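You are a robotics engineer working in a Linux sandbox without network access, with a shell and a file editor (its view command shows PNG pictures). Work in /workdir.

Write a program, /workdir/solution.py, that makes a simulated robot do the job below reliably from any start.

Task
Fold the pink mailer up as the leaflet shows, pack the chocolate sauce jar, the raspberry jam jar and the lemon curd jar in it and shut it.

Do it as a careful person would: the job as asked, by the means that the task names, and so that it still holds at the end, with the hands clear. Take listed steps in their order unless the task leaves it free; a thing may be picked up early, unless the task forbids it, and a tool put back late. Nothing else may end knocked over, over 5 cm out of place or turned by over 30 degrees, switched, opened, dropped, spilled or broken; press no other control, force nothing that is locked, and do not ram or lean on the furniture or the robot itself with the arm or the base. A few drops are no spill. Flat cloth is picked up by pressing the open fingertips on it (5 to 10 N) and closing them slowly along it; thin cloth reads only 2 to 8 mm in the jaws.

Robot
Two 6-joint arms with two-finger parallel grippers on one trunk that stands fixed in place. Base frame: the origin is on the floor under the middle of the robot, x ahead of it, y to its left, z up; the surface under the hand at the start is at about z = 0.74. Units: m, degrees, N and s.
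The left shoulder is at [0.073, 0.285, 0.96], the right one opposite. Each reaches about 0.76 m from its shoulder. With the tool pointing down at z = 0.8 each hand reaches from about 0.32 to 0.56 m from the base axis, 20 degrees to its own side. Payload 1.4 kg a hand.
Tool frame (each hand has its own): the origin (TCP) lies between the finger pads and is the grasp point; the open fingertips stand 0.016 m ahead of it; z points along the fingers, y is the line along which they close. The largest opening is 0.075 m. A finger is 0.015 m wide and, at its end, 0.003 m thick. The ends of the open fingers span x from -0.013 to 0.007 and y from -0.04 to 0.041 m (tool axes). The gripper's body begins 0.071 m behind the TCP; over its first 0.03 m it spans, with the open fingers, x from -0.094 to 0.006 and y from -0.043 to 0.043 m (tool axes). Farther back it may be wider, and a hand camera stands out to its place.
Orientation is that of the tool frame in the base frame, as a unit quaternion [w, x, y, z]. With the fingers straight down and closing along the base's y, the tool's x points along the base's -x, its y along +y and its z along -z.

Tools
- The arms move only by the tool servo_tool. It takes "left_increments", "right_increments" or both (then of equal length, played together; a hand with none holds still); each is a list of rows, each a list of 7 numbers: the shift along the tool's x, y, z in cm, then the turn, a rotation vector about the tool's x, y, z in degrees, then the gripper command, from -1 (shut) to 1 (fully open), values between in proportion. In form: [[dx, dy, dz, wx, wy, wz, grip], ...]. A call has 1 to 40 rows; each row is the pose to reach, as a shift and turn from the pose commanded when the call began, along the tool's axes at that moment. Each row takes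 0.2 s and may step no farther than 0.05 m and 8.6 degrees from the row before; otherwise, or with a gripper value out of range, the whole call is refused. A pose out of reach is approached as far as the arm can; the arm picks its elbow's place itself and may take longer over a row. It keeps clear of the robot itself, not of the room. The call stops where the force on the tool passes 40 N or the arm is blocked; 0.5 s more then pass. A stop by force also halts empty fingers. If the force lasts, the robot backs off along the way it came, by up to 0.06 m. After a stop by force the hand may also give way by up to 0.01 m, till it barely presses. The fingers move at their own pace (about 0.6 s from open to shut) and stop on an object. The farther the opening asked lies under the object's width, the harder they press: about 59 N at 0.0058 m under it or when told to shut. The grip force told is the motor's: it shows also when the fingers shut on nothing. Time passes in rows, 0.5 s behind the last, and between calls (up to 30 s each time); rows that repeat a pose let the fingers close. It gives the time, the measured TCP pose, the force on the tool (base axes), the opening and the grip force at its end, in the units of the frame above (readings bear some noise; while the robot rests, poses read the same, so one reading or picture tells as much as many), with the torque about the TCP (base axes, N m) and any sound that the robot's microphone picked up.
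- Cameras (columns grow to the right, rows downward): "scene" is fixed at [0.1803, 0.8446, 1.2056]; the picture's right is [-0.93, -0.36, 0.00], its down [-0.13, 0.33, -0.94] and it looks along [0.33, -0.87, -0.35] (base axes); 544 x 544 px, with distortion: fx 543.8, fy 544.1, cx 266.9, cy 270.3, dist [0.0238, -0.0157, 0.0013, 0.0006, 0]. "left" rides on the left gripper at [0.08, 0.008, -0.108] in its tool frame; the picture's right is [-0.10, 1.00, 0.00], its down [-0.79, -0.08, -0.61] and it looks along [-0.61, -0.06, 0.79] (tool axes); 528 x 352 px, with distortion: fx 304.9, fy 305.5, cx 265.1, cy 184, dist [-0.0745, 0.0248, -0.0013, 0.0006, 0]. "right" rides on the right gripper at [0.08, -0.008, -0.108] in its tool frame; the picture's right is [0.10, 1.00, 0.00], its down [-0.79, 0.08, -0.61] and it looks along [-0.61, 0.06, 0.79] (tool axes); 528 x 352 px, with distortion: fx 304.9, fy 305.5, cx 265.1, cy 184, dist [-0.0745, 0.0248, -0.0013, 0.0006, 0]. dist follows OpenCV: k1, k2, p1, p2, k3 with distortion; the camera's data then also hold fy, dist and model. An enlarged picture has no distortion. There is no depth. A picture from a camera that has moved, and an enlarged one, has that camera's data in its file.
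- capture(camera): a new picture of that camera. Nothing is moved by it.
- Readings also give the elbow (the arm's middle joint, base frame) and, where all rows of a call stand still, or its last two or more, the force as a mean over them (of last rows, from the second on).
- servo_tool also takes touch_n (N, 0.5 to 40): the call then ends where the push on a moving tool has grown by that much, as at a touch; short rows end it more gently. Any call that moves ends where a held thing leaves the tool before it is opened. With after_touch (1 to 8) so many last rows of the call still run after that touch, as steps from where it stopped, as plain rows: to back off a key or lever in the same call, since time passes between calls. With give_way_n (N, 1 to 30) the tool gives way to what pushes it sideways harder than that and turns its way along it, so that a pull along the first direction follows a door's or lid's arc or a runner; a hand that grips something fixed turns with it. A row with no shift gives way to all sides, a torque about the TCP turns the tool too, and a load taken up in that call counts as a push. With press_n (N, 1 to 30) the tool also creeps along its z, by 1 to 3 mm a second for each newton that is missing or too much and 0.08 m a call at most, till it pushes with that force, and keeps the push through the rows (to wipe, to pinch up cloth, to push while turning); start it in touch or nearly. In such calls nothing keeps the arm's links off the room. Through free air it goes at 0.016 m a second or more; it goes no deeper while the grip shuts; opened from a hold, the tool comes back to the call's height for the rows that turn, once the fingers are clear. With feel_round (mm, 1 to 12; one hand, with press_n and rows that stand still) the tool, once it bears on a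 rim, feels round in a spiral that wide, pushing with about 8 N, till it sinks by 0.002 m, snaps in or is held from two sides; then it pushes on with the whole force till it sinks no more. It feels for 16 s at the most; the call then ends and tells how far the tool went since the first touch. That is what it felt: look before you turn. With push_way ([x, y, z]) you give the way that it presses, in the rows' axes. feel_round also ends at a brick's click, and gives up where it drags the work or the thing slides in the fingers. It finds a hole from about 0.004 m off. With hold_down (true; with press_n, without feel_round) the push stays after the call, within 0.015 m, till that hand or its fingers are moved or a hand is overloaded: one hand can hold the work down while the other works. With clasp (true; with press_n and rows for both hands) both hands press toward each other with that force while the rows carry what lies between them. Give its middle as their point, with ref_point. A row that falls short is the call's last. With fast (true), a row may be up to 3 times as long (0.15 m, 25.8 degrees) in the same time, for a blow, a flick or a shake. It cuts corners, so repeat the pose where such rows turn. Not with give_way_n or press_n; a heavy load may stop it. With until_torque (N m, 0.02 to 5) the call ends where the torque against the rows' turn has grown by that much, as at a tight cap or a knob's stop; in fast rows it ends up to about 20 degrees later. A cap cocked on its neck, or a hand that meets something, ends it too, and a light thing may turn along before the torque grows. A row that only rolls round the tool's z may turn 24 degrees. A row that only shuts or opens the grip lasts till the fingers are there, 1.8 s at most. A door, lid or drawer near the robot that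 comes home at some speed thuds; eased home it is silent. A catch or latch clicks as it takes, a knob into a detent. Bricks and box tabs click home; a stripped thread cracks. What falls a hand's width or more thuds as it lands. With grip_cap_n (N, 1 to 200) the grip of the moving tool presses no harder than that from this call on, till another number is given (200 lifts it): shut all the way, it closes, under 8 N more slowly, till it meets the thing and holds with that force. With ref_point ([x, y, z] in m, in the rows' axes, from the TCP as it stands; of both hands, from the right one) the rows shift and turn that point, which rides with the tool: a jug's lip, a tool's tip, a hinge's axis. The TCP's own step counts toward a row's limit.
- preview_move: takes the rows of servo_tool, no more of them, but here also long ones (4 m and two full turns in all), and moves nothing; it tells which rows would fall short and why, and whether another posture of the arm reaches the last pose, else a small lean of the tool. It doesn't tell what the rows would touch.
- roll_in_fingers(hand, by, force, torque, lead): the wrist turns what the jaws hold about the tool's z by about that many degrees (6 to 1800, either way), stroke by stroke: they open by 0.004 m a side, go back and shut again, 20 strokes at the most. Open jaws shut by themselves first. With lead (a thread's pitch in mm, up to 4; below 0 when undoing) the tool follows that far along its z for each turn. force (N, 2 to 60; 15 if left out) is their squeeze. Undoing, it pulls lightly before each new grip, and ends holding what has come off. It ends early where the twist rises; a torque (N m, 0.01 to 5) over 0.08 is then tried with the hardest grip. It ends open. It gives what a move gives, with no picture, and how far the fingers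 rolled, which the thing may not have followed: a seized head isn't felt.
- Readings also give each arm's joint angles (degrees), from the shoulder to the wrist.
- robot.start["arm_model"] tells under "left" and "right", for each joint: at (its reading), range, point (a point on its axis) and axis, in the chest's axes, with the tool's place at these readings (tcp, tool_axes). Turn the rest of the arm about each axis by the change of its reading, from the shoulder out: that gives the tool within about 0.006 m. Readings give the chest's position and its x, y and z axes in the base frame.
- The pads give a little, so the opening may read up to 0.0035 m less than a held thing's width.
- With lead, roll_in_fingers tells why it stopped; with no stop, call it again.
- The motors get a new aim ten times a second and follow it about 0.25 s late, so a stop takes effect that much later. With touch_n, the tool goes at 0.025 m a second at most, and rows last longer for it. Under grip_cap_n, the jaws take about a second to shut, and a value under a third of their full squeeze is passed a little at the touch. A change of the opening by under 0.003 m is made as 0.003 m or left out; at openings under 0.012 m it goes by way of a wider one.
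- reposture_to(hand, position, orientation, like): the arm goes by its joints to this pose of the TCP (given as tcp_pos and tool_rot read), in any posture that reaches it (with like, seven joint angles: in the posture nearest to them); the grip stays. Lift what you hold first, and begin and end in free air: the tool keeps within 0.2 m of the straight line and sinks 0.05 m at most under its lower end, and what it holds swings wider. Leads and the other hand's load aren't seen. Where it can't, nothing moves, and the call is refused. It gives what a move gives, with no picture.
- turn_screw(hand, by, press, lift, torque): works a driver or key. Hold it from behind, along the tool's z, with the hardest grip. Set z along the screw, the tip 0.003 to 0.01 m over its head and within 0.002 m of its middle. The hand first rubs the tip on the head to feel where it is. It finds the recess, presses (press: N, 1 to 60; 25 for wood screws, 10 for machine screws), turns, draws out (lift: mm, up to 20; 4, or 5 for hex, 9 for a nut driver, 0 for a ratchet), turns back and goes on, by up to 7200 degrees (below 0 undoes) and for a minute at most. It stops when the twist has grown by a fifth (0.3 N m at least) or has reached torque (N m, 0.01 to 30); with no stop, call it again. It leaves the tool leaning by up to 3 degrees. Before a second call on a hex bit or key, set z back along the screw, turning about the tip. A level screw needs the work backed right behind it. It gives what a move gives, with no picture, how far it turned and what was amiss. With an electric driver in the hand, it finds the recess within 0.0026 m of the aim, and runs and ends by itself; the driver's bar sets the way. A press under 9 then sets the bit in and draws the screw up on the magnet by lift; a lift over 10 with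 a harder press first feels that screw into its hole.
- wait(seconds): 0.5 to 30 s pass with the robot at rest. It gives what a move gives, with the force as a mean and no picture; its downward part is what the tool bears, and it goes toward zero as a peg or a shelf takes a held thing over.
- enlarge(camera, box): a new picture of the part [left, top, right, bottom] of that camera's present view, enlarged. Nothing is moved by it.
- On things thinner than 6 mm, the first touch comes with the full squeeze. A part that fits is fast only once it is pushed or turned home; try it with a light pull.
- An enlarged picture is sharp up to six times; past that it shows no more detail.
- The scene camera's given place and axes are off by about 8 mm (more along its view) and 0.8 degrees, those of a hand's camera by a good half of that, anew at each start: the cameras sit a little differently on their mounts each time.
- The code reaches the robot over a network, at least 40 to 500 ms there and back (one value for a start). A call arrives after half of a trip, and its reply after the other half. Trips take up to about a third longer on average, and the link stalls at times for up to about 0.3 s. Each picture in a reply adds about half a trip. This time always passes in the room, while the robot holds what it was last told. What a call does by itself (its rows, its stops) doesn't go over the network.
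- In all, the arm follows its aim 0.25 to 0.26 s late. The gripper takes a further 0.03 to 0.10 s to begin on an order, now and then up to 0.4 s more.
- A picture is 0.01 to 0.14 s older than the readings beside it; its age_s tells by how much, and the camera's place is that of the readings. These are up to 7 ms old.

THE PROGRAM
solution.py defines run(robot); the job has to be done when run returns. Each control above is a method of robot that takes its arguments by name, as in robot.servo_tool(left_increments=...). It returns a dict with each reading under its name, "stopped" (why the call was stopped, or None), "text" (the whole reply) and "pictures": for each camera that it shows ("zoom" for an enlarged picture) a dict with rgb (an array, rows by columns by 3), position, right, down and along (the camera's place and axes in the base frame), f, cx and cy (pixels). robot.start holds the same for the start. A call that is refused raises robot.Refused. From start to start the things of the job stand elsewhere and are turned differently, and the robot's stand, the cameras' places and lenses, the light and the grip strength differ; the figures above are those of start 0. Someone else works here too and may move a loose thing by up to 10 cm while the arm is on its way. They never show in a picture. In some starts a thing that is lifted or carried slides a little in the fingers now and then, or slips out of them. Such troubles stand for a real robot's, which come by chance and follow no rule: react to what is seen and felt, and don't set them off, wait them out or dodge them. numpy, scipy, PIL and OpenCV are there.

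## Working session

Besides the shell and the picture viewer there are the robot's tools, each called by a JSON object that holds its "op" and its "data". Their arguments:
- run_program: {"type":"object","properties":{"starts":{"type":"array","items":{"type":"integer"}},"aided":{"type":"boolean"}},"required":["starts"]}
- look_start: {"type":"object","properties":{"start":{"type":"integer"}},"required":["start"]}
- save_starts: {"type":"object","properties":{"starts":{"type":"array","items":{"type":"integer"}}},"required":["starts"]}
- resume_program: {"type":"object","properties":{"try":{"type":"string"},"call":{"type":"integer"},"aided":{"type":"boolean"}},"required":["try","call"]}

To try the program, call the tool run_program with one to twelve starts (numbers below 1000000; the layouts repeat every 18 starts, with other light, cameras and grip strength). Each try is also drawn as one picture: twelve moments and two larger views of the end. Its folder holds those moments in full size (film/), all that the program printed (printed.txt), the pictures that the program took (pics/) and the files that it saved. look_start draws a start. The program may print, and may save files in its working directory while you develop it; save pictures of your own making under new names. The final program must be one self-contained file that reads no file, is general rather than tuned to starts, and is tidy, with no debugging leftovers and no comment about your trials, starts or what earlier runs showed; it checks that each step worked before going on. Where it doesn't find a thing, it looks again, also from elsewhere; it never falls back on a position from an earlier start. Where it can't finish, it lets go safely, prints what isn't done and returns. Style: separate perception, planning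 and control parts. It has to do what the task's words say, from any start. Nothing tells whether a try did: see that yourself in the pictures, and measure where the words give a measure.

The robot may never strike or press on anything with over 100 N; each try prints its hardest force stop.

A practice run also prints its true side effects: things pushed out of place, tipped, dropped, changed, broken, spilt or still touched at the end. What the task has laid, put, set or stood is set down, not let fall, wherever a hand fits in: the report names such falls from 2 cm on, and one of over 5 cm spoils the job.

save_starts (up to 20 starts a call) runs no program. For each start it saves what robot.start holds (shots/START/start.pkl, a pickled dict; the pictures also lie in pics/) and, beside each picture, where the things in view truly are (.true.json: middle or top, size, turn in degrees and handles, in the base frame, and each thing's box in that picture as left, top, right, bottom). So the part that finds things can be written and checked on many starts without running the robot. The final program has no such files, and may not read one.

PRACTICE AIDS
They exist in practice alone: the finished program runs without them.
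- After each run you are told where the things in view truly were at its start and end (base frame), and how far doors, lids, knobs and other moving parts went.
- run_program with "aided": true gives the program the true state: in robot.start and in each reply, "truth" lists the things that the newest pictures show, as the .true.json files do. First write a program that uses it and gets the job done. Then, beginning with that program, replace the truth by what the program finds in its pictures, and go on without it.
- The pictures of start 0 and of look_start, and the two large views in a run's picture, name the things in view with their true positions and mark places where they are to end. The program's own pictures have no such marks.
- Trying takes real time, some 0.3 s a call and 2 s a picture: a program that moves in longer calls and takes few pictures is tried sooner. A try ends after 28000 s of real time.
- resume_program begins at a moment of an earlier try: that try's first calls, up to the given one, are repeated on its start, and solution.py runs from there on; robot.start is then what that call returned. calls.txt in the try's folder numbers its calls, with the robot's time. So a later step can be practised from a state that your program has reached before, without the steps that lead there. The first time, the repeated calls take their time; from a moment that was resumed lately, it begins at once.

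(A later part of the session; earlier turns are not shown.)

```bash
cd /workdir; cat dev/s1_geom.py
```

```text
"""Fold a roll-end mailer, pack three jars in it and shut it.

Lengths are in mm and angles in degrees. The mailer's frame lies on the table under the middle of its
base: X to its right, Y toward its lid, Z up. Strokes are written for the left side (side = -1) and
mirrored for the right one (side = +1).
"""
import re

import cv2
import numpy as np
from scipy.optimize import least_squares
from scipy.spatial.transform import Rotation

# ----------------------------------------------------------------------------------------------
# Geometry
# ----------------------------------------------------------------------------------------------
UP = np.array([0., 0., 1.])
LEFT, RIGHT = -1, 1
TABLE = 740.0


def turn(vector):
    return Rotation.from_rotvec(np.array(vector, float), degrees=True).as_matrix()


def turn_of(matrix):
    return Rotation.from_matrix(matrix).as_rotvec(degrees=True)


def frame(rotation=np.eye(3), position=(0, 0, 0)):
    pose = np.eye(4)
    pose[:3, :3], pose[:3, 3] = rotation, position
    return pose


def inverse(pose):
    return frame(pose[:3, :3].T, -pose[:3, :3].T @ pose[:3, 3])


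def apply(pose, points):
    return np.asarray(points, float) @ pose[:3, :3].T + pose[:3, 3]


def nudge(pose, x):
    """The pose shifted by x[:3] and turned by x[3:6] in its own axes."""
    return pose @ frame(turn(x[3:6]), x[:3])


def difference(a, b):
    d = inverse(a) @ b
    return np.r_[d[:3, 3], turn_of(d[:3, :3])]


def between(a, b, share):
    return nudge(a, difference(a, b) * share)


def shifted(pose, shift):
    return frame(pose[:3, :3], pose[:3, 3] + shift)


def on_table(x, y, yaw):
    return frame(turn(UP * yaw), (x, y, TABLE))


def polar(angle):
    return np.array([np.cos(np.radians(angle)), np.sin(np.radians(angle))])


def norm(v):
    return np.linalg.norm(v, axis=-1)


# ----------------------------------------------------------------------------------------------
# Model of the arms
# ----------------------------------------------------------------------------------------------
UPPER_ARM, FOREARM, ELBOW_KINK, WRIST, HAND, FINGER_OFFSET = 264.1, 252.1, np.radians(13.74), 74.0, 166.3, 44.0
JOINT_LOW = np.array([-148, -88, 2, -88, 2, -118.])
JOINT_HIGH = np.array([148, 118, 175, 88, 178, 118.])
STIFFNESS = np.radians([80, 80, 80, 10, 10, 10.])       # N m per degree of the servos
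FLEX = np.array([.04, .04, .04, .9, .9, .9])             # degrees per N m that the motors do not see
OPENING = 75.0
TIP = np.array([0, 0, 16.])
FINGER = np.array([(5, 0, 16), (5, 2.4, 16), (-4, 0, 16), (-4, 2.4, 16), (5, 7, -11), (5, 22.4, -48), (5, 22.4, -71),
                   (5, 2.5, -71), (-15, 0, 4), (-45, 1.5, -27), (-94, 2.5, -57), (-94, 20, -57), (-94, 20, -71)])
FINGER_EDGES = np.concatenate([np.linspace(a, b, 28) for a, b in (
    ((5, 0, 16), (5, 0, -38)), ((5, 2.4, 16), (5, 7, -11)), ((5, 7, -11), (5, 18, -38)),
    ((-4, 0, 16), (-45, 1.5, -27)), ((-4, 2.4, 16), (-45, 9, -27)))])
FINGER_SILHOUETTE = [[(5, 59.86, -48), (5, 44.54, -11.43), (4.75, 39.88, 16), (4, 37.5, 16)],
                     [(-4, 37.5, 18.5), (-15, 36.86, 4.14), (-45, 39.04, -27)]]


def arm_base(side):
    return np.array([60.2, -300. * side, 960.])


def joints_for(side, pose):
    """Joint angles that put the tool at the pose, and the reach that is left over."""
    x, z = pose[:3, 0], pose[:3, 2]
    wrist = pose[:3, 3] - HAND * z - FINGER_OFFSET * x - arm_base(side)
    azimuth = np.arctan2(wrist[1], wrist[0])
    out = np.array([np.cos(azimuth), np.sin(azimuth), 0])
    pitch = np.arctan2(z @ out, z[2]) % (2 * np.pi)
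    a, b = wrist @ out - 20 - WRIST * np.sin(pitch), wrist[2] - WRIST * np.cos(pitch)
    bend = np.arccos(np.clip((a * a + b * b - UPPER_ARM ** 2 - FOREARM ** 2) / (2 * UPPER_ARM * FOREARM), -1, 1))
    shoulder = np.arctan2(a, b) - np.arctan2(FOREARM * np.sin(bend), UPPER_ARM + FOREARM * np.cos(bend))
    elbow = bend + ELBOW_KINK
    x0 = np.cos(pitch) * out - np.sin(pitch) * UP
    swing = np.arccos(np.clip(z[0] * out[1] - z[1] * out[0], -1, 1))
    roll = np.arctan2(np.cross(x, x0) @ z, x0 @ x)
    angles = np.degrees([-azimuth, shoulder, elbow, pitch - shoulder - elbow, swing, roll])
    return angles, UPPER_ARM + FOREARM - np.hypot(a, b)


def arm_chain(side, angles):
    """Tool pose, and a point and the direction of each joint's axis."""
    a, b, c, d, e, f = np.radians(angles)
    out, across = np.array([np.cos(a), -np.sin(a), 0]), np.array([np.sin(a), np.cos(a), 0])

    def way(pitch):
        return np.sin(pitch) * out + np.cos(pitch) * UP
    links = [arm_base(side), 20 * out, UPPER_ARM * way(b), FOREARM * way(b + c - ELBOW_KINK), WRIST * way(b + c + d), np.zeros(3)]
    points = np.cumsum(links, axis=0)
    x0, z = way(b + c + d + np.pi / 2), np.sin(e) * way(b + c + d) - np.cos(e) * across
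    x = np.cos(f) * x0 + np.sin(f) * np.cross(x0, z)
    pose = frame(np.c_[x, np.cross(z, x), z], points[5] + HAND * z + FINGER_OFFSET * x)
    return pose, points, np.array([-UP, across, across, across, -x0, -z])


def joint_torques(points, axes, at, force):
    return (axes * np.cross((at - points) / 1000, force)).sum(1)


def gravity_torques(side, angles):
    pose, p, axes = arm_chain(side, angles)
    masses = [(1.3, (p[1] + p[2]) / 2), (1.0, (p[2] + p[3]) / 2), (.45, (p[3] + p[4]) / 2),
              (.35, p[4] + 20 * pose[:3, 2]), (.65, p[4] + pose[:3, :3] @ (10, 0, 75))]
    return sum(joint_torques(p, axes, at, -9.81 * mass * UP) * (np.arange(6) <= k + 1) for k, (mass, at) in enumerate(masses))


def comfort(side, pose):
    """How far the pose keeps from the arm's limits; below 0 it is out of reach."""
    angles, slack = joints_for(side, pose)
    return min(slack / 3, (angles - JOINT_LOW).min(), (JOINT_HIGH - angles).min())


def hand_rotation(head, pitch=0, roll=0):
    """head: where the hand's camera looks, from X; pitch points the fingers that way, roll to the left of it."""
    return turn(UP * head) @ turn((roll, 0, 0)) @ turn((0, -pitch, 0)) @ np.diag([-1., 1, -1])


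class Goal:
    """A true tool pose, an opening (None: as it is) and a force that the tool's point `at` is to exert there."""

    def __init__(self, pose, jaw=None, force=(0, 0, 0), at=TIP):
        self.pose, self.jaw, self.force, self.at = pose, jaw, np.array(force, float), np.array(at, float)


def finger_tip(which, opening):
    return np.array([0, which * opening / 2, 16])


# ----------------------------------------------------------------------------------------------
# Model of the mailer
# ----------------------------------------------------------------------------------------------
CARD = 3.0


def blank_panels():
    """name -> (parent, hinge point, hinge direction, cut lines, outline), all in the flat blank."""
    def mirrored(points):
        return [(-x, y) for x, y in points]

    def flipped(points):
        return [(x, -y) for x, y in points]

    def strip(x, y0, y1):
        return [(x, y0), (x, y1), (-x, y1), (-x, y0)]
    notch = [(11 * c, -119.3 + 11 * s) for c, s in polar(np.linspace(0, 180, 7)).T]
    lip = [(100, -119.3), *notch, (-100, -119.3)]
    tuck = [(86.6, 229.3), (86.7, 262), (85, 269.6), (80.5, 276.5), (73.2, 281.5), (65.5, 283.2)]
    tuck += mirrored(tuck)[::-1]
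    slot = [(93.9, 17.5), (93.9, 41.5), (99, 41.5), (99, 17.5), (93.9, 17.5)]
    slots = [slot, mirrored(slot), flipped(slot), flipped(mirrored(slot))]
    ear = [(100, -116.5), (126, -115), (151.3, -101), (151.3, -63.2), (147.7, -59.6), (100, -59.6)]
    outer = [(103.3, 56.2), (108.5, 57.6), (166.3, 57.6)]
    top = [(166.3, 53.6), (173, 53.3)]
    inner = [(173, 53.3), (233, 50.4), (233, 40.8), (236, 38.3), (236, 20.6), (233, 18.4)]
    inner += flipped(inner)[::-1]
    wing = [(92.1, 121.7), (100.5, 122.7), (108.6, 126.1), (118.2, 132.8), (128, 142.7), (138.6, 157), (145, 167.2),
            (145, 201.8), (92.1, 221)]
    panels = {'base': (None, (0, 0), (1, 0), slots, strip(103.3, -56.5, 56.5)),
              'front': ('base', (0, -56.5), (-1, 0), [lip], [(100, -56.5), *lip, (-100, -56.5)]),
              'back': ('base', (0, 56.5), (1, 0), [], strip(100, 56.5, 119.4)),
              'lid': ('back', (0, 119.4), (1, 0), [], strip(92.1, 119.4, 229.3)),
              'tuck': ('lid', (0, 229.3), (1, 0), [tuck], tuck)}
    for side in (LEFT, RIGHT):
        sided = mirrored if side == LEFT else list
        for name, parent, x, cuts, outline in (
                ('front ear', 'front', 100, [ear], ear),
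                ('back ear', 'back', 100, [flipped(ear)], flipped(ear)),
                ('outer wall', 'base', 103.3, [outer, flipped(outer)], outer + flipped(outer)[::-1]),
                ('wall top', part(side, 'outer wall'), 166.3, [top, flipped(top)], top + flipped(top)[::-1]),
                ('inner wall', part(side, 'wall top'), 173, [inner], inner),
                ('wing', 'lid', 92.1, [wing], wing)):
            panels[part(side, name)] = (parent, (side * x, 0), (0, -side), [sided(c) for c in cuts], sided(outline))
    return panels


def part(side, name=''):
    return ('left ' if side == LEFT else 'right ') + name


PANELS = blank_panels()
NAMES = list(PANELS)
MAP_ORIGIN = np.array([250, 130])


def panel_map():
    """Half-millimetre raster of the flat blank that holds each panel's number."""
    numbers = np.full((860, 1000), -1, np.int32)
    shapes = [(PANELS[name][4], k) for k, name in enumerate(NAMES)] + [(slot, -1) for slot in PANELS['base'][3]]
    for outline, number in shapes:
        cv2.fillPoly(numbers, [np.round((np.array(outline) + MAP_ORIGIN) * 2).astype(np.int32)], number)
    return numbers


PANEL_MAP = panel_map()


def panel_at(xy):
    cell = np.clip(np.round((xy + MAP_ORIGIN) * 2).astype(int), 0, np.array(PANEL_MAP.shape[::-1]) - 1)
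    return PANEL_MAP[cell[..., 1], cell[..., 0]]


def rim_samples():
    """Points along all cut edges: panel number, place, direction of the edge, outward direction."""
    rows = []
    for number, name in enumerate(NAMES):
        for cut in PANELS[name][3]:
            for a, b in zip(np.array(cut[:-1], float), np.array(cut[1:], float)):
                length = norm(b - a)
                along = (b - a) / length
                out = np.array([along[1], -along[0]])
                if panel_at((a + b) / 2 + 1.2 * out) == number:
                    out = -out
                count = round(length / 3) if length > 4 else 0
                rows += [(number, *(a + (b - a) * (k + .5) / count), 0, *along, 0, *out, 0) for k in range(count)]
    rows = np.array(rows)
    return rows[:, 0].astype(int), rows[:, 1:4], rows[:, 4:7], rows[:, 7:10]


def face_samples(step):
    grid = np.stack(np.meshgrid(np.arange(-240, 241, step), np.arange(-115, 290, step), [0.]), -1).reshape(-1, 3)
    numbers = panel_at(grid[:, :2])
    return numbers[numbers >= 0], grid[numbers >= 0]


RIM_PANEL, RIM_POINT, RIM_ALONG, RIM_OUT = rim_samples()
FACE_PANEL, FACE_POINT = face_samples(12)


def panel_frames(angles):
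    """For each panel, the pose that takes it from the flat blank to its place in the mailer's frame."""
    frames = {'base': frame(position=UP * CARD / 2)}
    for name in NAMES[1:]:
        parent, point, axis = PANELS[name][:3]
        rotation, point = turn(np.array([*axis, 0.]) * angles.get(name, 0.)), np.array([*point, 0.])
        frames[name] = frames[parent] @ frame(rotation, point - rotation @ point)
    return np.array([frames[name] for name in NAMES])


def placed(frames, numbers, points):
    return np.einsum('nij,nj->ni', frames[numbers, :3, :3], points) + frames[numbers, :3, 3]


def in_sight(frames, eye, points, numbers):
    """Which points are not hidden from the eye by a panel other than their own."""
    eyes = np.einsum('pji,pj->pi', frames[:, :3, :3], eye - frames[:, :3, 3])[:, None]
    local = np.einsum('pji,pnj->pni', frames[:, :3, :3], points[None] - frames[:, None, :3, 3])
    crosses = local[..., 2] * eyes[..., 2] < 0
    share = eyes[..., 2] / np.where(crosses, eyes[..., 2] - local[..., 2], 1)
    hit = panel_at(eyes[..., :2] + (local[..., :2] - eyes[..., :2]) * share[..., None])
    each = np.arange(len(frames))[:, None]
    return ~(crosses & (hit == each) & (each != numbers)).any(0)


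class Mailer:
    """What is believed about the mailer: where it lies and how far each crease is folded."""
    tilt = np.eye(4)

    def __init__(self, place, angles=(), tilt=np.eye(4)):
        self.place, self.tilt = np.array(place, float), tilt
        self.angles = dict(dict.fromkeys(NAMES[1:], 0.), **dict(angles))

    @property
    def pose(self):
        return on_table(*self.place) @ self.tilt

    def but(self, angles):
        return Mailer(self.place, {**self.angles, **angles}, self.tilt)

    def tipped(self, pivot, rotation):
        rotation = turn(rotation)
        return Mailer(self.place, self.angles, frame(rotation, pivot - rotation @ pivot))

    def point(self, name, flat):
        """Where a point of a panel is in the mailer's frame."""
        return apply(panel_frames(self.angles)[NAMES.index(name)], flat)

    def hand(self, side, point, head, pitch=0, roll=0, at=TIP):
        """Tool pose that puts the tool's point `at` on a point, all as written for the left side."""
        if side == RIGHT:
            point, head, roll, at = np.multiply(point, (-1, 1, 1)), 180 - head, -roll, np.multiply(at, (1, -1, 1))
        rotation = hand_rotation(head, pitch, roll)
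        return self.pose @ frame(rotation, point - rotation @ at)

    def against(self, side, name, flat, head, pitch=0, roll=0, force=0, jaw=0, at=TIP):
        """Goal at which the fingers, with their point `at` by a panel's point, bear on its outer face."""
        number = NAMES.index(part(side, name) if part(side, name) in NAMES else name)
        panel = self.pose @ panel_frames(self.angles)[number]
        pose = self.hand(side, self.local(side, apply(panel, (-side * flat[0], flat[1], 0))), head, pitch, roll, at)
        fingers = np.concatenate([(FINGER_EDGES + (0, jaw / 2, 0)) * (1, which, 1) for which in (1, -1) if which * at[1] * side <= 0])
        points = apply(inverse(panel) @ pose, fingers)
        depth = points[panel_at(points[:, :2]) == number, 2].max(initial=0) + CARD / 2
        return Goal(shifted(pose, -depth * panel[:3, 2]), jaw, force * panel[:3, 2], np.multiply(at, (1, -side, 1)))

    def vector(self, side, vector):
        return self.pose[:3, :3] @ np.multiply(vector, (-side, 1, 1))

    def local(self, side, point):
        return apply(inverse(self.pose), point) * (-side, 1, 1)
```

```bash
cd /workdir; cat dev/s3_ctl.py; cat dev/harness.py; cat solution.py
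```

```text
from s2_see import *

# ----------------------------------------------------------------------------------------------
# Control
# ----------------------------------------------------------------------------------------------
TRIM_LIMIT = np.array([3, 3, 3, 8, 8, 8.])


class Trouble(Exception):
    """A step did not go as it should."""


def as_goals(path):
    return [goal if isinstance(goal, Goal) else Goal(goal) for goal in (path if isinstance(path, list) else [path])]


class Arm:
    """One soft arm: turns true poses and forces into commands, and readings into true poses."""

    def __init__(self, side, start):
        self.side, self.name = side, part(side).strip()
        self.offset, self.trim, self.astray = np.zeros(6), np.zeros(6), False
        self.read(start)
        self.command, self.jaw, self.goal = self.reading, OPENING, Goal(self.reading)
        self.mount = self.nominal_mount = inverse(self.reading) @ camera_pose(start['pictures'][self.name])

    def read(self, reply):
        w, x, y, z = reply[self.name + '_tool_rot']
        self.reading = frame(Rotation.from_quat([x, y, z, w]).as_matrix(), np.array(reply[self.name + '_tcp_pos']) * 1000)
        self.opening = reply[self.name + '_gripper_width'] * 1000
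        self.load = np.array(reply[self.name + '_contact_force'])
        self.moment = np.array(reply[self.name + '_moment'])

    @property
    def angles(self):
        read, asked = joints_for(self.side, self.reading)[0], joints_for(self.side, self.command)[0]
        return read + self.offset + FLEX * (gravity_torques(self.side, read) - STIFFNESS * (asked - read))

    @property
    def pose(self):
        return arm_chain(self.side, self.angles)[0]

    def miss(self, at=TIP):
        """From the tool's point to where the goal wants it."""
        return apply(self.goal.pose, at) - apply(self.pose, at)

    def aim(self, goal):
        angles = joints_for(self.side, goal.pose)[0]
        torque = joint_torques(*arm_chain(self.side, angles)[1:], apply(goal.pose, goal.at), goal.force)
        sag = FLEX * (gravity_torques(self.side, angles) - torque)
        return arm_chain(self.side, np.clip(angles - self.offset - sag + torque / STIFFNESS + self.trim, JOINT_LOW, JOINT_HIGH))[0]

    def learn(self, gain=1.):
        """Integral action: lean further toward the goal by what is still missing."""
        missing = joints_for(self.side, self.goal.pose)[0] - self.angles
        self.trim = np.clip(self.trim + gain * missing, -TRIM_LIMIT, TRIM_LIMIT)


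class Rig:
    """Both arms and their cameras."""

    def __init__(self, robot):
        self.robot = robot
        self.arms = {side: Arm(side, robot.start) for side in (LEFT, RIGHT)}

    def move(self, paths, step=30, swing=7, hold=0, **options):
        """Take each hand through its goals, together, in rows of `step` mm and `swing` degrees."""
        paths = {side: as_goals(path) for side, path in paths.items()}
        aims = []
        for k in range(max(map(len, paths.values()))):
            aims.append({})
            for side, path in paths.items():
                arm = self.arms[side]
                arm.goal = path[min(k, len(path) - 1)]
                jaw = aims[k - 1][side][1] if k else arm.jaw
                aims[k][side] = (arm.aim(arm.goal), jaw if arm.goal.jaw is None else arm.goal.jaw)
        rows = aims + aims[-1:] * hold
        while rows:
            rows = self.spaced(rows, step, swing)
            rows = rows[self.play(rows[:40], options):]

    def spaced(self, aims, step, swing):
        rows = [{side: (self.arms[side].command, None) for side in aims[0]}]
        for aim in aims:
            last = rows[-1]
            spans = np.array([difference(last[side][0], aim[side][0]) for side in aim])
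            count = int(np.ceil(max(norm(spans[:, :3]).max() / step, norm(spans[:, 3:]).max() / swing, .5) - .02))
            rows += [{side: (between(last[side][0], pose, (i + 1) / count), jaw) for side, (pose, jaw) in aim.items()} for i in range(count)]
        return rows[1:]

    def play(self, rows, options):
        """Run one call; tells how many of its rows are done."""
        increments = {self.arms[side].name + '_increments':
                      [[*map(float, difference(self.arms[side].command, row[side][0]) / (10, 10, 10, 1, 1, 1)),
                        float(np.clip(2 * row[side][1] / OPENING - 1, -1, 1))] for row in rows] for side in rows[0]}
        reply = self.robot.servo_tool(**increments, **options)
        stopped, short = reply['stopped'] or '', False
        for side, arm in self.arms.items():
            arm.read(reply)
            if side in rows[0]:
                arm.command, arm.jaw = rows[-1][side]
            if stopped and (side in rows[0] or 'force' in stopped):
                arm.command = arm.reading
            elif arm.name + ' hand out of reach' in reply['text']:
                arm.astray = short = True
        if 'left the tool' in stopped:
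            return min(int(re.search(r'row (\d+)', stopped)[1]), max(len(rows) - 1, 1))
        if stopped or short:
            raise Trouble(stopped or 'a pose was out of reach')
        return len(rows)

    def anchor(self, side, pose):
        """Command an absolute pose, after the robot has cut a move short by an unknown amount."""
        arm = self.arms[side]
        x, y, z, w = map(float, Rotation.from_matrix(pose[:3, :3]).as_quat())
        arm.read(self.robot.reposture_to(hand=arm.name, position=(pose[:3, 3] / 1000).tolist(), orientation=[w, x, y, z]))
        arm.command, arm.astray = pose, False

    def settle(self, sides, within=1.2, tries=3):
        """Work off what the joints' friction left of the way to the goals."""
        for _ in range(tries):
            late = [side for side in sides if norm(self.arms[side].miss()) > within]
            if not late:
                break
            for side in late:
                self.arms[side].learn(.9)
            self.move({side: self.arms[side].goal for side in late}, hold=1)

    def reach(self, paths, within=1.2, **options):
        for side in paths:
            self.arms[side].trim = np.zeros(6)
        self.move(paths, hold=1, **options)
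        self.settle(list(paths), within)

    def follow(self, side, goals, gain=.7, **options):
        """Go through goals one by one against a load, leaning into it as far as it takes."""
        for goal in as_goals(goals):
            self.arms[side].learn(gain)
            self.move({side: goal}, **options)

    def grip(self, side, jaw, squeeze=200):
        goal = self.arms[side].goal
        self.move({side: Goal(goal.pose, jaw, goal.force, goal.at)}, grip_cap_n=squeeze)

    def travel(self, paths, height=0):
        """Go by the joints to each path's first goal, no lower on the way than `height` over the table, and on."""
        routes = {}
        for side, path in paths.items():
            arm, goals = self.arms[side], as_goals(path)
            arm.trim = np.zeros(6)
            way = [arm_chain(side, q)[0] for q in np.linspace(arm.angles, joints_for(side, goals[0].pose)[0], 7)]
            way = [shifted(pose, UP * max(0, TABLE + height - apply(pose, TIP)[2])) for pose in way]
            routes[side] = [Goal(way[0])] * bool(height) + [Goal(pose, goals[0].jaw) for pose in way[1:]] + goals
        self.move(routes, step=45, swing=8)

    def look(self, side):
        arm = self.arms[side]
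        picture = self.robot.capture(camera=arm.name)['pictures'][arm.name]
        return View(picture, arm.pose @ arm.mount, arm.mount, arm.opening)
"""Development only: counts calls, logs the truth, saves checkpoints."""
import pickle, os, re, time, traceback, sys
from s4_job import *
import s4_job
np.set_printoptions(precision=1, suppress=True, linewidth=170)
_log=None
def log(*a):
    global _log
    if _log is None: _log=open('log.txt','w',buffering=1)
    print(*a,file=_log)
SHORT={'front wall':'front','back wall':'back','lid':'lid','tuck flap':'tuck','lid wing':'wing'}
def canon_name(n):
    n=n.replace('pink mailer ','').replace('lid wing','wing')
    return {'front wall':'front','back wall':'back','tuck flap':'tuck'}.get(n,n)
def abbr(n): return ''.join(w[:1] if w!='wing' else 'W' for w in n.split()) if ' ' in n else n
class Spy:
    def __init__(s,robot,n=0):
        s.r=robot; s.start=robot.start; s.Refused=robot.Refused; s.n=n; s.truth={}; s.ang={}; s.job=None; s.verbose=0; s.shots=[]; s.last=robot.start; s.see(robot.start)
    def see(s,r):
        for t in r.get('truth',[]):
            s.truth[t['name']]=t
            if 'now' in t and t['name'].startswith('pink'): s.ang[canon_name(t['name'])]=t['now']
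    def __getattr__(s,name):
        if name.startswith('__'): raise AttributeError(name)
        f=getattr(s.r,name)
        def call(**k):
            r=f(**k); s.n+=1; s.see(r)
            if 'time' in r: s.last=r
            if r.get('stopped'): log(f'#{s.n} STOP',r['stopped'][:200])
            for l in r['text'].split('\n'):
                if not any(l.startswith(x) for x in('time','left_','right_','chest','left joints','right joints','stops so','stopped','new picture','picture')) and name!='capture' and name!='enlarge': log(f'#{s.n}  >',l.replace('out of reach, approached as far as the arm can','OOR')[:170])
            return r
        return call
    def true_mailer(s):
        m=s.truth['pink mailer']; return Mailer((m['centre'][0]*1000,m['centre'][1]*1000,m['yaw']),{k:v for k,v in s.ang.items() if k in NAMES})
    def state(s):
        if 'pink mailer' not in s.truth: return ''
        m=s.truth['pink mailer']
        return '(%.0f %.0f %.0f%s) '%(m['centre'][0]*1000,m['centre'][1]*1000,m['yaw'],' tilt%.0f'%m['tilt'] if m.get('tilt',0)>1.5 else '')+' '.join('%s:%.0f'%(abbr(k),v) for k,v in s.ang.items() if abs(v)>1.5)
def rep(job,side,tag='',at=TIP):
    a=job.rig.arms[side]; s=job.rig.robot; m=job.mailer; at=np.multiply(at,(1,-side,1))
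    f=m.pose[:3,:3].T@a.load*(-side,1,1)
    log(f'#{s.n}',tag,a.name[0],np.round(m.local(side,apply(a.pose,at))).astype(int),'miss',np.round(m.pose[:3,:3].T@a.miss(at)*(-side,1,1)).astype(int),'w%.0f/%.0f'%(a.opening,s.last[a.name+'_grasp_force']),'F',np.round(f).astype(int),s.state())
def checkpoint(job,tag=''):
    s=job.rig.robot; job.rig.robot=None
    pickle.dump((job,s.truth,s.ang),open(f'ck_{s.n}.pkl','wb')); job.rig.robot=s
    m=job.mailer
    log(f'== CK {s.n} {tag} t={s.last.get("time")}',s.state())
    if m is not None: log('   believed',m.place,' '.join('%s:%.0f'%(abbr(k),v) for k,v in m.angles.items() if abs(v)>1.5))
def cheat(job):
    t=job.rig.robot.true_mailer(); job.mailer=Mailer(t.place+(4.5,.4,0),{**job.mailer.angles,**t.angles})
def jar_true(job,key):
    return [np.array(t['centre'][:2])*1000+(4.5,.4) for n,t in job.rig.robot.truth.items() if key in n and 'goal' not in n][0]
def begin(robot,run=None,call=0,cheating=False):
    if cheating: s4_job.cheat=cheat
    spy=Spy(robot,call)
    if run is None: job=Job(spy)
    else:
        job,truth,ang=pickle.load(open(f'/workdir/runs/{run}/ck_{call}.pkl','rb')); job.rig.robot=spy
        spy.truth={**truth,**spy.truth}; spy.ang={**ang,**spy.ang}
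    spy.job=job
    look=Rig.look
    def spied(rig,side):
        v=look(rig,side); a=rig.arms[side]
        spy.shots.append(dict(n=spy.n,side=side,pic={k:getattr(v,k) for k in('rgb','focal','centre','distortion')},camera=v.camera,mount=a.mount,opening=a.opening,
            other=rig.arms[-side].pose,place=None if job.mailer is None else job.mailer.place,angles=None if job.mailer is None else dict(job.mailer.angles),truth=dict(spy.truth),ang=dict(spy.ang)))
        pickle.dump(spy.shots,open('shots.pkl','wb')); return v
    Rig.look=spied
    s4_job.zoom=zoom; s4_job.note=log; s4_job.rep=rep; s4_job.checkpoint=checkpoint
    return job
def zoom(job,centre=(0,0,50),half=190):
    """enlarged scene picture around a point of the mailer"""
    s=job.rig.robot; p=job.scene; d=apply(job.mailer.pose,centre)/1000-np.array(p['position']); z=d@p['along']
    u,v,h=p['cx']+p['f']*(d@p['right'])/z,p['cy']+p['f']*(d@p['down'])/z,p['f']*half/1000/z
    s.enlarge(camera='scene',box=[int(max(0,u-h)),int(max(0,v-h)),int(min(543,u+h)),int(min(543,v+h))])
def load_view(s):
    p=s['pic']; return View(dict(rgb=p['rgb'],f=p['focal'][0],fy=p['focal'][1],cx=p['centre'][0],cy=p['centre'][1],dist=p['distortion']),s['camera'],s['mount'],s['opening'])

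def guarded(f):
    def run(robot):
        try: f(robot)
        except Exception as e: log('FAILED',traceback.format_exc()[-420:])
    return run
import sys; sys.path.insert(0,'/workdir/dev')
from harness import *
@guarded
def run(robot):
    job=begin(robot,'039_start9',379,True); cheat(job); rig=job.rig
    job.leave_side(LEFT); job.raise_back(LEFT,100); rig.look(LEFT); checkpoint(job,'restored')
    job.roll_side(LEFT); checkpoint(job,'side rolled')
    rig.grip(LEFT,40); rep(job,LEFT,'open'); job.withdraw(LEFT,80); rig.grip(RIGHT,30); job.withdraw(RIGHT,70); job.rest(RIGHT); job.observe(LEFT); zoom(job); checkpoint(job,'left side')
```

```bash
cd /workdir; cat dev/s4_job.py
```

```text
from s3_ctl import *


def note(*a): pass
def rep(*a, **k): pass
def checkpoint(*a): pass
def cheat(*a): pass
def zoom(*a): pass


# ----------------------------------------------------------------------------------------------
# The job
# ----------------------------------------------------------------------------------------------
WORKPLACE = Mailer((345, 0, -90))
CREASING = np.array([320, -20, -110])
SLANTED = np.array([355, -30, -120])
REST = ((-250, -20, 200), 60, 15)
OVERVIEW = ((-130, 60, 250), 80, 0, -5)
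SURVEY = [((-100, 50, 110), 110, -20, -30), ((10, -30, 170), 120, 20, -15), ((-60, -40, 180), 90, 15, 10),
          ((-220, 30, 240), 0, 25, 5), ((-100, 50, 150), -10, 20, -10), ((-90, 20, 110), -20, 0, 15)]
BOTH = (LEFT, RIGHT)
BACK_STROKE = {10: (7, -70, 246, 90, 0, -45), 40: (7, -62, 246, 90, 0, -45), 100: (7, -62, 246, 85, 0, -45),
               108: (7, -62, 238, 45, 18, -32), 111: (5, -62, 190, 15, 15, -20), 113: (3, -62, 140, 10, 15, -18),
               115: (0, -62, 104, 10, 15, -16), 150: (0, -62, 106, 10, 15, -5), 165: (-22, -62, 106, 10, 15, -5)}
EAR_STROKES = {'front ear': {-22: (-73, 0, 25, 15), 10: (-72, 0, 32, 20), 45: (-77, 0, 42, 8), 90: (-86, 0, 42, 0), 135: (-90, 0, 30, -5)},
               'back ear': {-22: (73, 125, -27, -28), 10: (72, 125, -22, -36), 45: (77, 130, -16, -40), 90: (86, 145, -9, -38),
                            135: (90, 150, -8, -43)}}
SIDE_STROKE = {14: (12, 1, 1, 0, 15, -45), 54: (45, 5, 4, 0, 20, -45), 84: (75, 5, 4, 0, 25, -40), 117: (92, 15, 10, 20, 30, -25),
               152: (92, 35, 25, 45, 32, -12), 187: (92, 55, 40, 54, 32, 0), 210: (90, 70, 50, 48, 32, 0),
               240: (90, 85, 65, 32, 32, 0), 260: (90, 90, 80, 18, 32, 0), 270: (90, 90, 90, 9, 32, 0)}
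FRONT_STROKE = {55: (-101, 12), 95: (-101, 5), 125: (-106, 0), 165: (-106, 10)}


def lookup(table, key):
    return [np.interp(key, list(table), column) for column in zip(*table.values())]


def sprung(angle):
    return .63 * (angle - 18)


def stations(begin, end, step):
    return np.linspace(begin, end, int(np.ceil(abs(end - begin) / step)) + 1)


class Job:
    def __init__(self, robot):
        self.rig, self.mailer = Rig(robot), None
        self.scene = {k: v for k, v in robot.start['pictures']['scene'].items() if k != 'rgb'}

    def rest(self, *sides, height=150):
        self.rig.travel({side: WORKPLACE.hand(side, *REST) for side in sides}, height)

    def find_blank(self):
        rig = self.rig
        rig.travel({side: Goal(WORKPLACE.hand(side, *OVERVIEW), OPENING) for side in BOTH}, 200)
        self.mailer = Mailer(search_mailer([rig.look(side) for side in BOTH], {}, (380, 0, 0), (200, 280, 180)))
        self.rest(*BOTH)

    def calibrate(self):
        rig, sightings, mount_fits = self.rig, [], {}
        stand = Mailer(np.clip(self.mailer.place, (320, -60, -90), (370, 60, -90)))
        for side, arm in rig.arms.items():
            views = []
            for spot in SURVEY:
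                rig.travel({side: Goal(stand.hand(side, *spot), OPENING)}, 90)
                rig.move({side: arm.goal})
                views.append(rig.look(side))
                found = locate_camera(views[-1], self.mailer)
                if found:
                    sightings.append((side, arm.angles - arm.offset, *found))
            mount_fits[side] = fit_mount(views, arm.nominal_mount)
            self.rest(side)
        offsets, mounts, self.mailer, errors = solve_calibration(
            sightings, {side: arm.nominal_mount for side, arm in rig.arms.items()}, mount_fits, self.mailer)
        note('calibration', errors, offsets, self.mailer.place)
        for side, arm in rig.arms.items():
            arm.offset, arm.mount = offsets[side], mounts[side]

    def press(self, poses, force, at=TIP, jaw=0):
        """Set fingertips down at the poses and lean on them."""
        rig = self.rig
        rig.reach({side: Goal(shifted(pose, 8 * UP), jaw, at=at) for side, pose in poses.items()}, step=20)
        rig.move({side: [Goal(shifted(pose, -2 * UP), at=at), Goal(pose, force=-force * UP, at=at)] for side, pose in poses.items()}, step=5, hold=1)

    def lift_off(self, *sides, by=40):
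        rig = self.rig
        poses = {side: rig.arms[side].pose for side in sides}
        for side in sides:
            rig.arms[side].trim = np.zeros(6)
        rig.move({side: [pose, shifted(pose, 8 * UP)] for side, pose in poses.items()}, step=6)
        rig.move({side: shifted(pose, by * UP) for side, pose in poses.items()})

    def drag(self, place, force=5):
        rig, begin = self.rig, self.mailer.place

        def hands(m):
            return {side: m.hand(side, (-200, 0, CARD), 20, 25, 0, at=(4, 0, 16)) for side in BOTH}
        rig.travel({side: Goal(shifted(pose, 50 * UP), 0) for side, pose in hands(self.mailer).items()}, 80)
        self.press(hands(self.mailer), force, (4, 0, 16))

        for share in (.2, .4, .6, .8, 1, 1, 1):
            self.mailer = Mailer(begin + (place - begin) * share, self.mailer.angles)
            goals = {}
            for side, pose in hands(self.mailer).items():
                way = (pose - rig.arms[side].pose)[:3, 3] * (1, 1, 0)
                rig.arms[side].learn(.5)
                goals[side] = Goal(pose, force=force * (.4 * way / max(norm(way), 4) - UP))
            rig.move(goals, step=8)
        rep(self, LEFT, 'dragged'); rep(self, RIGHT, 'dragged')
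        self.lift_off(*BOTH, by=80)

    def observe(self, side, loose=(), spot=((-165, -65, 115), 40, 10, 0)):
        rig = self.rig
        rig.travel({side: self.mailer.hand(side, *spot)}, 0)
        rig.move({side: rig.arms[side].goal})
        rig.look(side)
        cheat(self)

    def withdraw(self, side, by=50):
        arm = self.rig.arms[side]
        arm.trim, pose = np.zeros(6), arm.pose
        self.rig.move({side: [pose, nudge(pose, (0, 0, -10, 0, 0, 0))]}, step=5)
        self.rig.move({side: nudge(pose, (0, 0, -by, 0, 0, 0))}, step=20)

    def jar_pose(self, side, place, height=0):
        out = np.array(place) - arm_base(side)[:2]
        poses = [frame(hand_rotation(np.degrees(np.arctan2(out[1], out[0])), pitch), (*place, TABLE + 24 + height)) for pitch in range(10, 61, 5)]
        return next((pose for pose in poses if comfort(side, shifted(pose, 40 * UP)) > 10), poses[-1])

    def move_jar(self, side, place, target):
        rig, pose = self.rig, self.jar_pose(side, place)
        rig.travel({side: Goal(shifted(pose, 60 * UP), OPENING)}, 90)
        rig.reach({side: pose}, within=3)
        rig.grip(side, 0, 40)
        rep(self, side, 'jar')
        end = frame(turn(UP * 0) @ pose[:3, :3], (*target, pose[2, 3]))
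        rig.move({side: [shifted(pose, 15 * UP), shifted(end, 15 * UP)]})
        rig.reach({side: end}, step=6, within=3)
        rig.grip(side, OPENING)
        rig.move({side: shifted(end, 80 * UP)})

    def flip(self, side, edge, crease, head, pitch, top, strokes=0):
        """Lift a flat panel by its edge with one pad while the other fingertip stands in its crease."""
        rig, arm, m = self.rig, self.rig.arms[side], self.mailer
        edge, crease = np.array([*edge, CARD]), np.array([*crease, CARD])
        span = norm(crease - edge)
        inward = (crease - edge) / span
        way = np.sign(inward[:2] @ polar(head + 90))
        wide, good = min(span + 11, OPENING), 0

        def stance(roll, opening, jaw, down=0, push=0, share=1., rise=0):
            at = finger_tip(way, opening) + (4 * np.sign(pitch), 0, 0)
            pose = m.hand(side, crease + 6 * inward + rise * UP, head, pitch, -way * roll, at)
            return Goal(pose, jaw, m.vector(side, push * inward - down * UP), at * (1, -side * share, 1))
        rig.travel({side: stance(-2.5, wide, wide, rise=90)}, 0)
        rig.reach({side: stance(-2.5, wide, wide, rise=8)}, step=20)
        rig.move({side: stance(-2.5, wide, wide, rise=-2)}, step=5)
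        for _ in range(6):
            press, jaw = 14 if good else 20, span - 20
            rig.move({side: stance(-2.5, wide, wide, press, 0, .35)}, step=12, swing=5, hold=1)
            rep(self, side, 'down', finger_tip(way, arm.opening))
            rig.move({side: [stance(-2.5, span + 6, j, press, 4, .7) for j in np.linspace(wide - 4, jaw, 7)]}, grip_cap_n=10, hold=2)
            rep(self, side, 'close', finger_tip(way, arm.opening))
            if good and not strokes:
                rig.grip(side, 0, 14)
                rep(self, side, 'shut', finger_tip(way, arm.opening))
                jaw = 0
            grasp = arm.opening + 2
            if grasp > jaw + 10:
                rig.move({side: [stance(roll, grasp, jaw, np.interp(roll, (15, 38, 65), (press, 12, 10)),
                                        np.interp(roll, (15, 38, 65), (4, -1, -2.5))) for roll in np.linspace(2, top, 6)]}, swing=6, grip_cap_n=15)
                rep(self, side, 'rolled', finger_tip(way, arm.opening))
                good += arm.opening > jaw + 4
            if arm.opening < 20:
                return
            if arm.opening < 42 and not jaw:
                return
            rig.move({side: [stance(.35 * top, grasp, jaw, 12), stance(.35 * top, wide - 2, wide - 2, 12)]}, swing=5, hold=1)
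            if arm.opening < 20 or good == strokes > 0:
                return
        raise Trouble('a panel would not lift')

    def front_grip(self, side, m, x, angle, radius=32, pitch=18, down=0, jaw=0):
        """Goal for a pinch on the front wall, `radius` from its hinge, when the wall stands at `angle`."""
        point = (x, -56.5 - radius * polar(angle)[0], CARD / 2 + radius * polar(angle)[1])
        return Goal(m.hand(side, point, 0, pitch, 90 - angle, at=(4, 0, 16)), jaw, -down * UP, (4, 0, 16 + radius))

    def fold_front(self, side, top=158):
        rig, m = self.rig, self.mailer
        self.flip(side, (25, -119.3), (25, -56.5), 0, 18, 52)

        def grip(angle, radius, down=0, jaw=0):
            return self.front_grip(side, m, 25, angle, radius, 18, down, jaw)
        rig.move({side: grip(90, 5, 8)}, grip_cap_n=60, hold=2)
        rep(self, side, 'pinched')
        rig.move({side: [grip(112, 5, 7), grip(90, 5, 5), grip(62, 5)]}, swing=5)
        rig.grip(side, 16)
        rig.reach({side: grip(62, 32, 0, 16)}, within=2.5)
        rig.grip(side, 0, 60)
        rep(self, side, 'regripped')
        rig.move({side: [grip(angle, 32, 6) for angle in (75, 90, 105, 120)]}, swing=6)
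        for angle in (135, 147, top):
            rig.move({side: grip(angle, 32, 7)}, swing=5, hold=1)
            rep(self, side, 'pinch rolled')
        rig.move({side: [grip(130, 32, 5), grip(105, 32, 3), grip(88, 32, 1)]}, swing=6)
        self.mailer = m.but({'front': 84})

    def carry(self, side, place, x, angle, radius=32, pitch=18):
        begin = self.mailer.place
        stops = [Mailer(begin + (place - begin) * share, self.mailer.angles) for share in np.linspace(0, 1, 5)[1:]]
        self.rig.reach({side: [self.front_grip(side, m, x, angle, radius, pitch) for m in stops]}, step=12, swing=4, within=2)
        self.mailer = stops[-1]

    def regrip(self, side, x, angle, radius=32, pitch=18):
        """Slide the pinch along the front wall."""
        rig = self.rig
        rig.grip(side, 20)
        rig.reach({side: self.front_grip(side, self.mailer, x, angle, radius, pitch, 0, 20)}, step=20, within=2.5)
        rig.grip(side, 0, 60)
        rep(self, side, 'regripped')

    def start_back(self, side, top=46, x=-55):
        rig = self.rig
        self.regrip(side, x, 86)
        self.carry(side, CREASING, x, 86)
        rep(self, side, 'carried')
        m = self.mailer
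        self.hold(-side, (-65, 100), 45, 35, -20, 0, 14)

        def lifted(angle, force):
            goal = self.front_grip(side, m.tipped(np.array([0, 56.5, CARD / 2]), (-angle, 0, 0)), x, 86)
            goal.force = m.vector(side, (0, *(force * polar(90 - angle))))
            return goal
        self.sweep(side, [lifted(a, 2) for a in np.linspace(12, top, 4)], [lifted(a, 0) for a in np.linspace(top - 10, 20, 3)])
        self.withdraw(-side, 30)
        rig.move({side: [lifted(12, 0), lifted(0, -1)]}, step=12)
        rep(self, side, 'down')
        rig.grip(side, 30)
        self.withdraw(side, 60)
        self.mailer = m.but({'back': 18})
        rep(self, side, 'out')

    def hold(self, side, point, head, pitch, roll=0, jaw=0, force=18):
        pose = self.mailer.hand(side, (*point, CARD), head, pitch, roll, at=(4, 0, 16))
        self.rig.travel({side: Goal(shifted(pose, 90 * UP), jaw)}, 100)
        self.press({side: pose}, force, (4, 0, 16), jaw)
        rep(self, side, 'hold')

    def sweep(self, side, goals, back, gain=.7):
        rig = self.rig
        for k, goal in enumerate(goals + goals[-1:]):
            rig.follow(side, goal, gain, step=12)
            if k % 2 == 0 or k == len(goals): rep(self, side, 'sweep')
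        rig.arms[side].trim = np.zeros(6)
        if back:
            rig.move({side: [Goal(goal.pose, goal.jaw) for goal in back]}, step=12)
            rep(self, side, 'sprung')

    def back_goal(self, side, angle, load=0):
        lid, x, y, head, pitch, roll = lookup(BACK_STROKE, angle)
        name = 'tuck' if y > 229 else 'lid' if y > 120 else 'back'
        m = self.mailer.but({'back': angle, 'lid': min(lid, lid * load)})
        return m.against(side, name, (x, y), head, pitch, roll, load * 180 / (y - 56.5))

    def raise_back(self, side, top):
        rig, m = self.rig, self.mailer
        rest, after = m.angles['back'], sprung(top)
        first = self.back_goal(side, rest - 6).pose
        first = shifted(first, UP * max(0, TABLE + 6 - apply(first, TIP)[2]))
        rig.travel({side: Goal(shifted(first, m.vector(side, (-50, 20, 60))), 0)}, 0)
        rig.reach({side: [shifted(first, m.vector(side, (-40, 0, 5))), first]}, step=20, within=3)
        rep(self, side, 'under')
        angles = [a for a in (*range(20, 101, 16), 108, 111, 113, 115, 128, 140, 150, 160) if rest < a < top - 3] + [top]
        self.sweep(side, [self.back_goal(side, a, ramp(a - rest, -10, 40)) for a in angles],
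                   [self.back_goal(side, a) for a in [*(a for a in angles[-2::-1] if a > after - 14), after - 14]])
        pose = rig.arms[side].goal.pose
        rig.move({side: shifted(pose, m.vector(side, (-70, 0, 60)))})
        self.mailer = m.but({'back': after})

    def front_goal(self, side, angle, load=0):
        y, roll = lookup(FRONT_STROKE, angle)
        return self.mailer.but({'front': angle}).against(side, 'front', (-35, y), 10, 15, roll, 3.5 * load)

    def raise_front(self, side, top):
        rig, m = self.rig, self.mailer
        rest, after = m.angles['front'], sprung(top)
        first = self.front_goal(side, rest - 14).pose
        rig.travel({side: Goal(shifted(first, 60 * UP), 0)}, 120)
        rig.reach({side: first}, step=20, within=3)
        self.sweep(side, [self.front_goal(side, a, ramp(a - rest, -10, 40)) for a in stations(rest + 5, top, 16)],
                   [self.front_goal(side, a) for a in stations(top - 8, after - 14, 12)])
        rig.move({side: shifted(rig.arms[side].goal.pose, 60 * UP)})
        self.mailer = m.but({'front': after})

    def ear_goal(self, side, name, angle, load=0):
        y, head, pitch, roll = lookup(EAR_STROKES[name], angle)
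        return self.mailer.but({part(side, name): angle}).against(side, name, (-141, y), head, pitch, roll, 1.3 * load)

    def fold_ear(self, side, name, top=135):
        rig, m = self.rig, self.mailer
        rest, after = m.angles[part(side, name)], sprung(top)
        first = self.ear_goal(side, name, rest - 15).pose
        rig.travel({side: Goal(nudge(first, (0, 0, -70, 0, 0, 0)), 0)}, 0)
        rig.reach({side: first}, step=20, within=2.5)
        rep(self, side, 'by ' + name); zoom(self)
        self.sweep(side, [self.ear_goal(side, name, a, ramp(a - rest, -10, 20)) for a in stations(rest + 5, top, 20)],
                   [self.ear_goal(side, name, a) for a in stations(top - 10, after - 15, 15)])
        self.withdraw(side, 60)
        self.mailer = m.but({part(side, name): after})

    def side_goal(self, side, fold, load=0):
        """Goal for the inner finger on the side flap when its three creases together are folded that far."""
        *creases, jaw, pitch, roll = lookup(SIDE_STROKE, fold)
        m = self.mailer.but({part(side, name): angle for name, angle in zip(('outer wall', 'wall top', 'inner wall'), creases)})
        return m.against(side, 'inner wall', (-216, 0), 90, pitch, roll, load, jaw, finger_tip(-1, jaw) + (3, 0, 0))

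    def take_front(self, side, x=-65, pitch=25):
        rig, m = self.rig, self.mailer
        around = self.front_grip(side, m, x, m.angles['front'], 32, pitch, 0, 30)
        rig.travel({side: Goal(nudge(around.pose, (0, 0, -70, 0, 0, 0)), 30)}, 100)
        rig.reach({side: around}, step=20, within=2.5)
        rig.grip(side, 0, 60)
        rep(self, side, 'took front')

    def raise_side(self, side):
        rig, m = self.rig, self.mailer
        self.take_front(-side)
        held = self.front_grip(-side, m, -65, 89, 32, 25)
        first = self.side_goal(side, 14).pose
        first = shifted(first, UP * (TABLE + 8 - apply(first, TIP)[2]))
        rig.travel({side: Goal(shifted(first, m.vector(side, (-45, 0, 50))), 0)}, 100)
        rig.reach({-side: [held, shifted(held.pose, 45 * UP)], side: shifted(first, m.vector(side, (-40, 0, 3)))}, step=15, within=2.5)
        rig.look(side); zoom(self)
        rep(self, -side, 'lifted')
        rig.reach({side: first}, step=15, within=3)
        rep(self, side, 'under')
        held.force = -5 * UP
        rig.move({-side: [held.pose, held], side: self.side_goal(side, 22)}, step=10, hold=1)
        rep(self, -side, 'lowered')
        self.sweep(side, [self.side_goal(side, a, 1) for a in stations(35, 117, 16)], [])
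        self.leave_side(side)

    def leave_side(self, side):
        self.rig.arms[side].trim = np.zeros(6)
        self.rig.move({side: [self.side_goal(side, a) for a in (100, 84, 66, 50)]}, step=12)
        rep(self, side, 'left')
        self.rig.move({side: shifted(self.rig.arms[side].goal.pose, self.mailer.vector(side, (-45, 0, 40)))})

    def roll_side(self, side):
        rig = self.rig
        first = self.side_goal(side, 50).pose
        rig.travel({side: Goal(shifted(first, self.mailer.vector(side, (-45, 0, 40))), 0)}, 0)
        rig.reach({side: first}, within=3)
        self.sweep(side, [self.side_goal(side, a, 1) for a in (70, 90, 105, 117)], [])
        for fold in stations(130, 270, 12):
            rig.follow(side, self.side_goal(side, fold, 2 * (fold < 205)), .5 * (fold < 205), step=10, grip_cap_n=15)
            rep(self, side, 'roll %d' % fold)
            if abs(fold - 200) < 6: zoom(self)
        rig.grip(side, 0, 50)
        rep(self, side, 'squeezed'); zoom(self)
```

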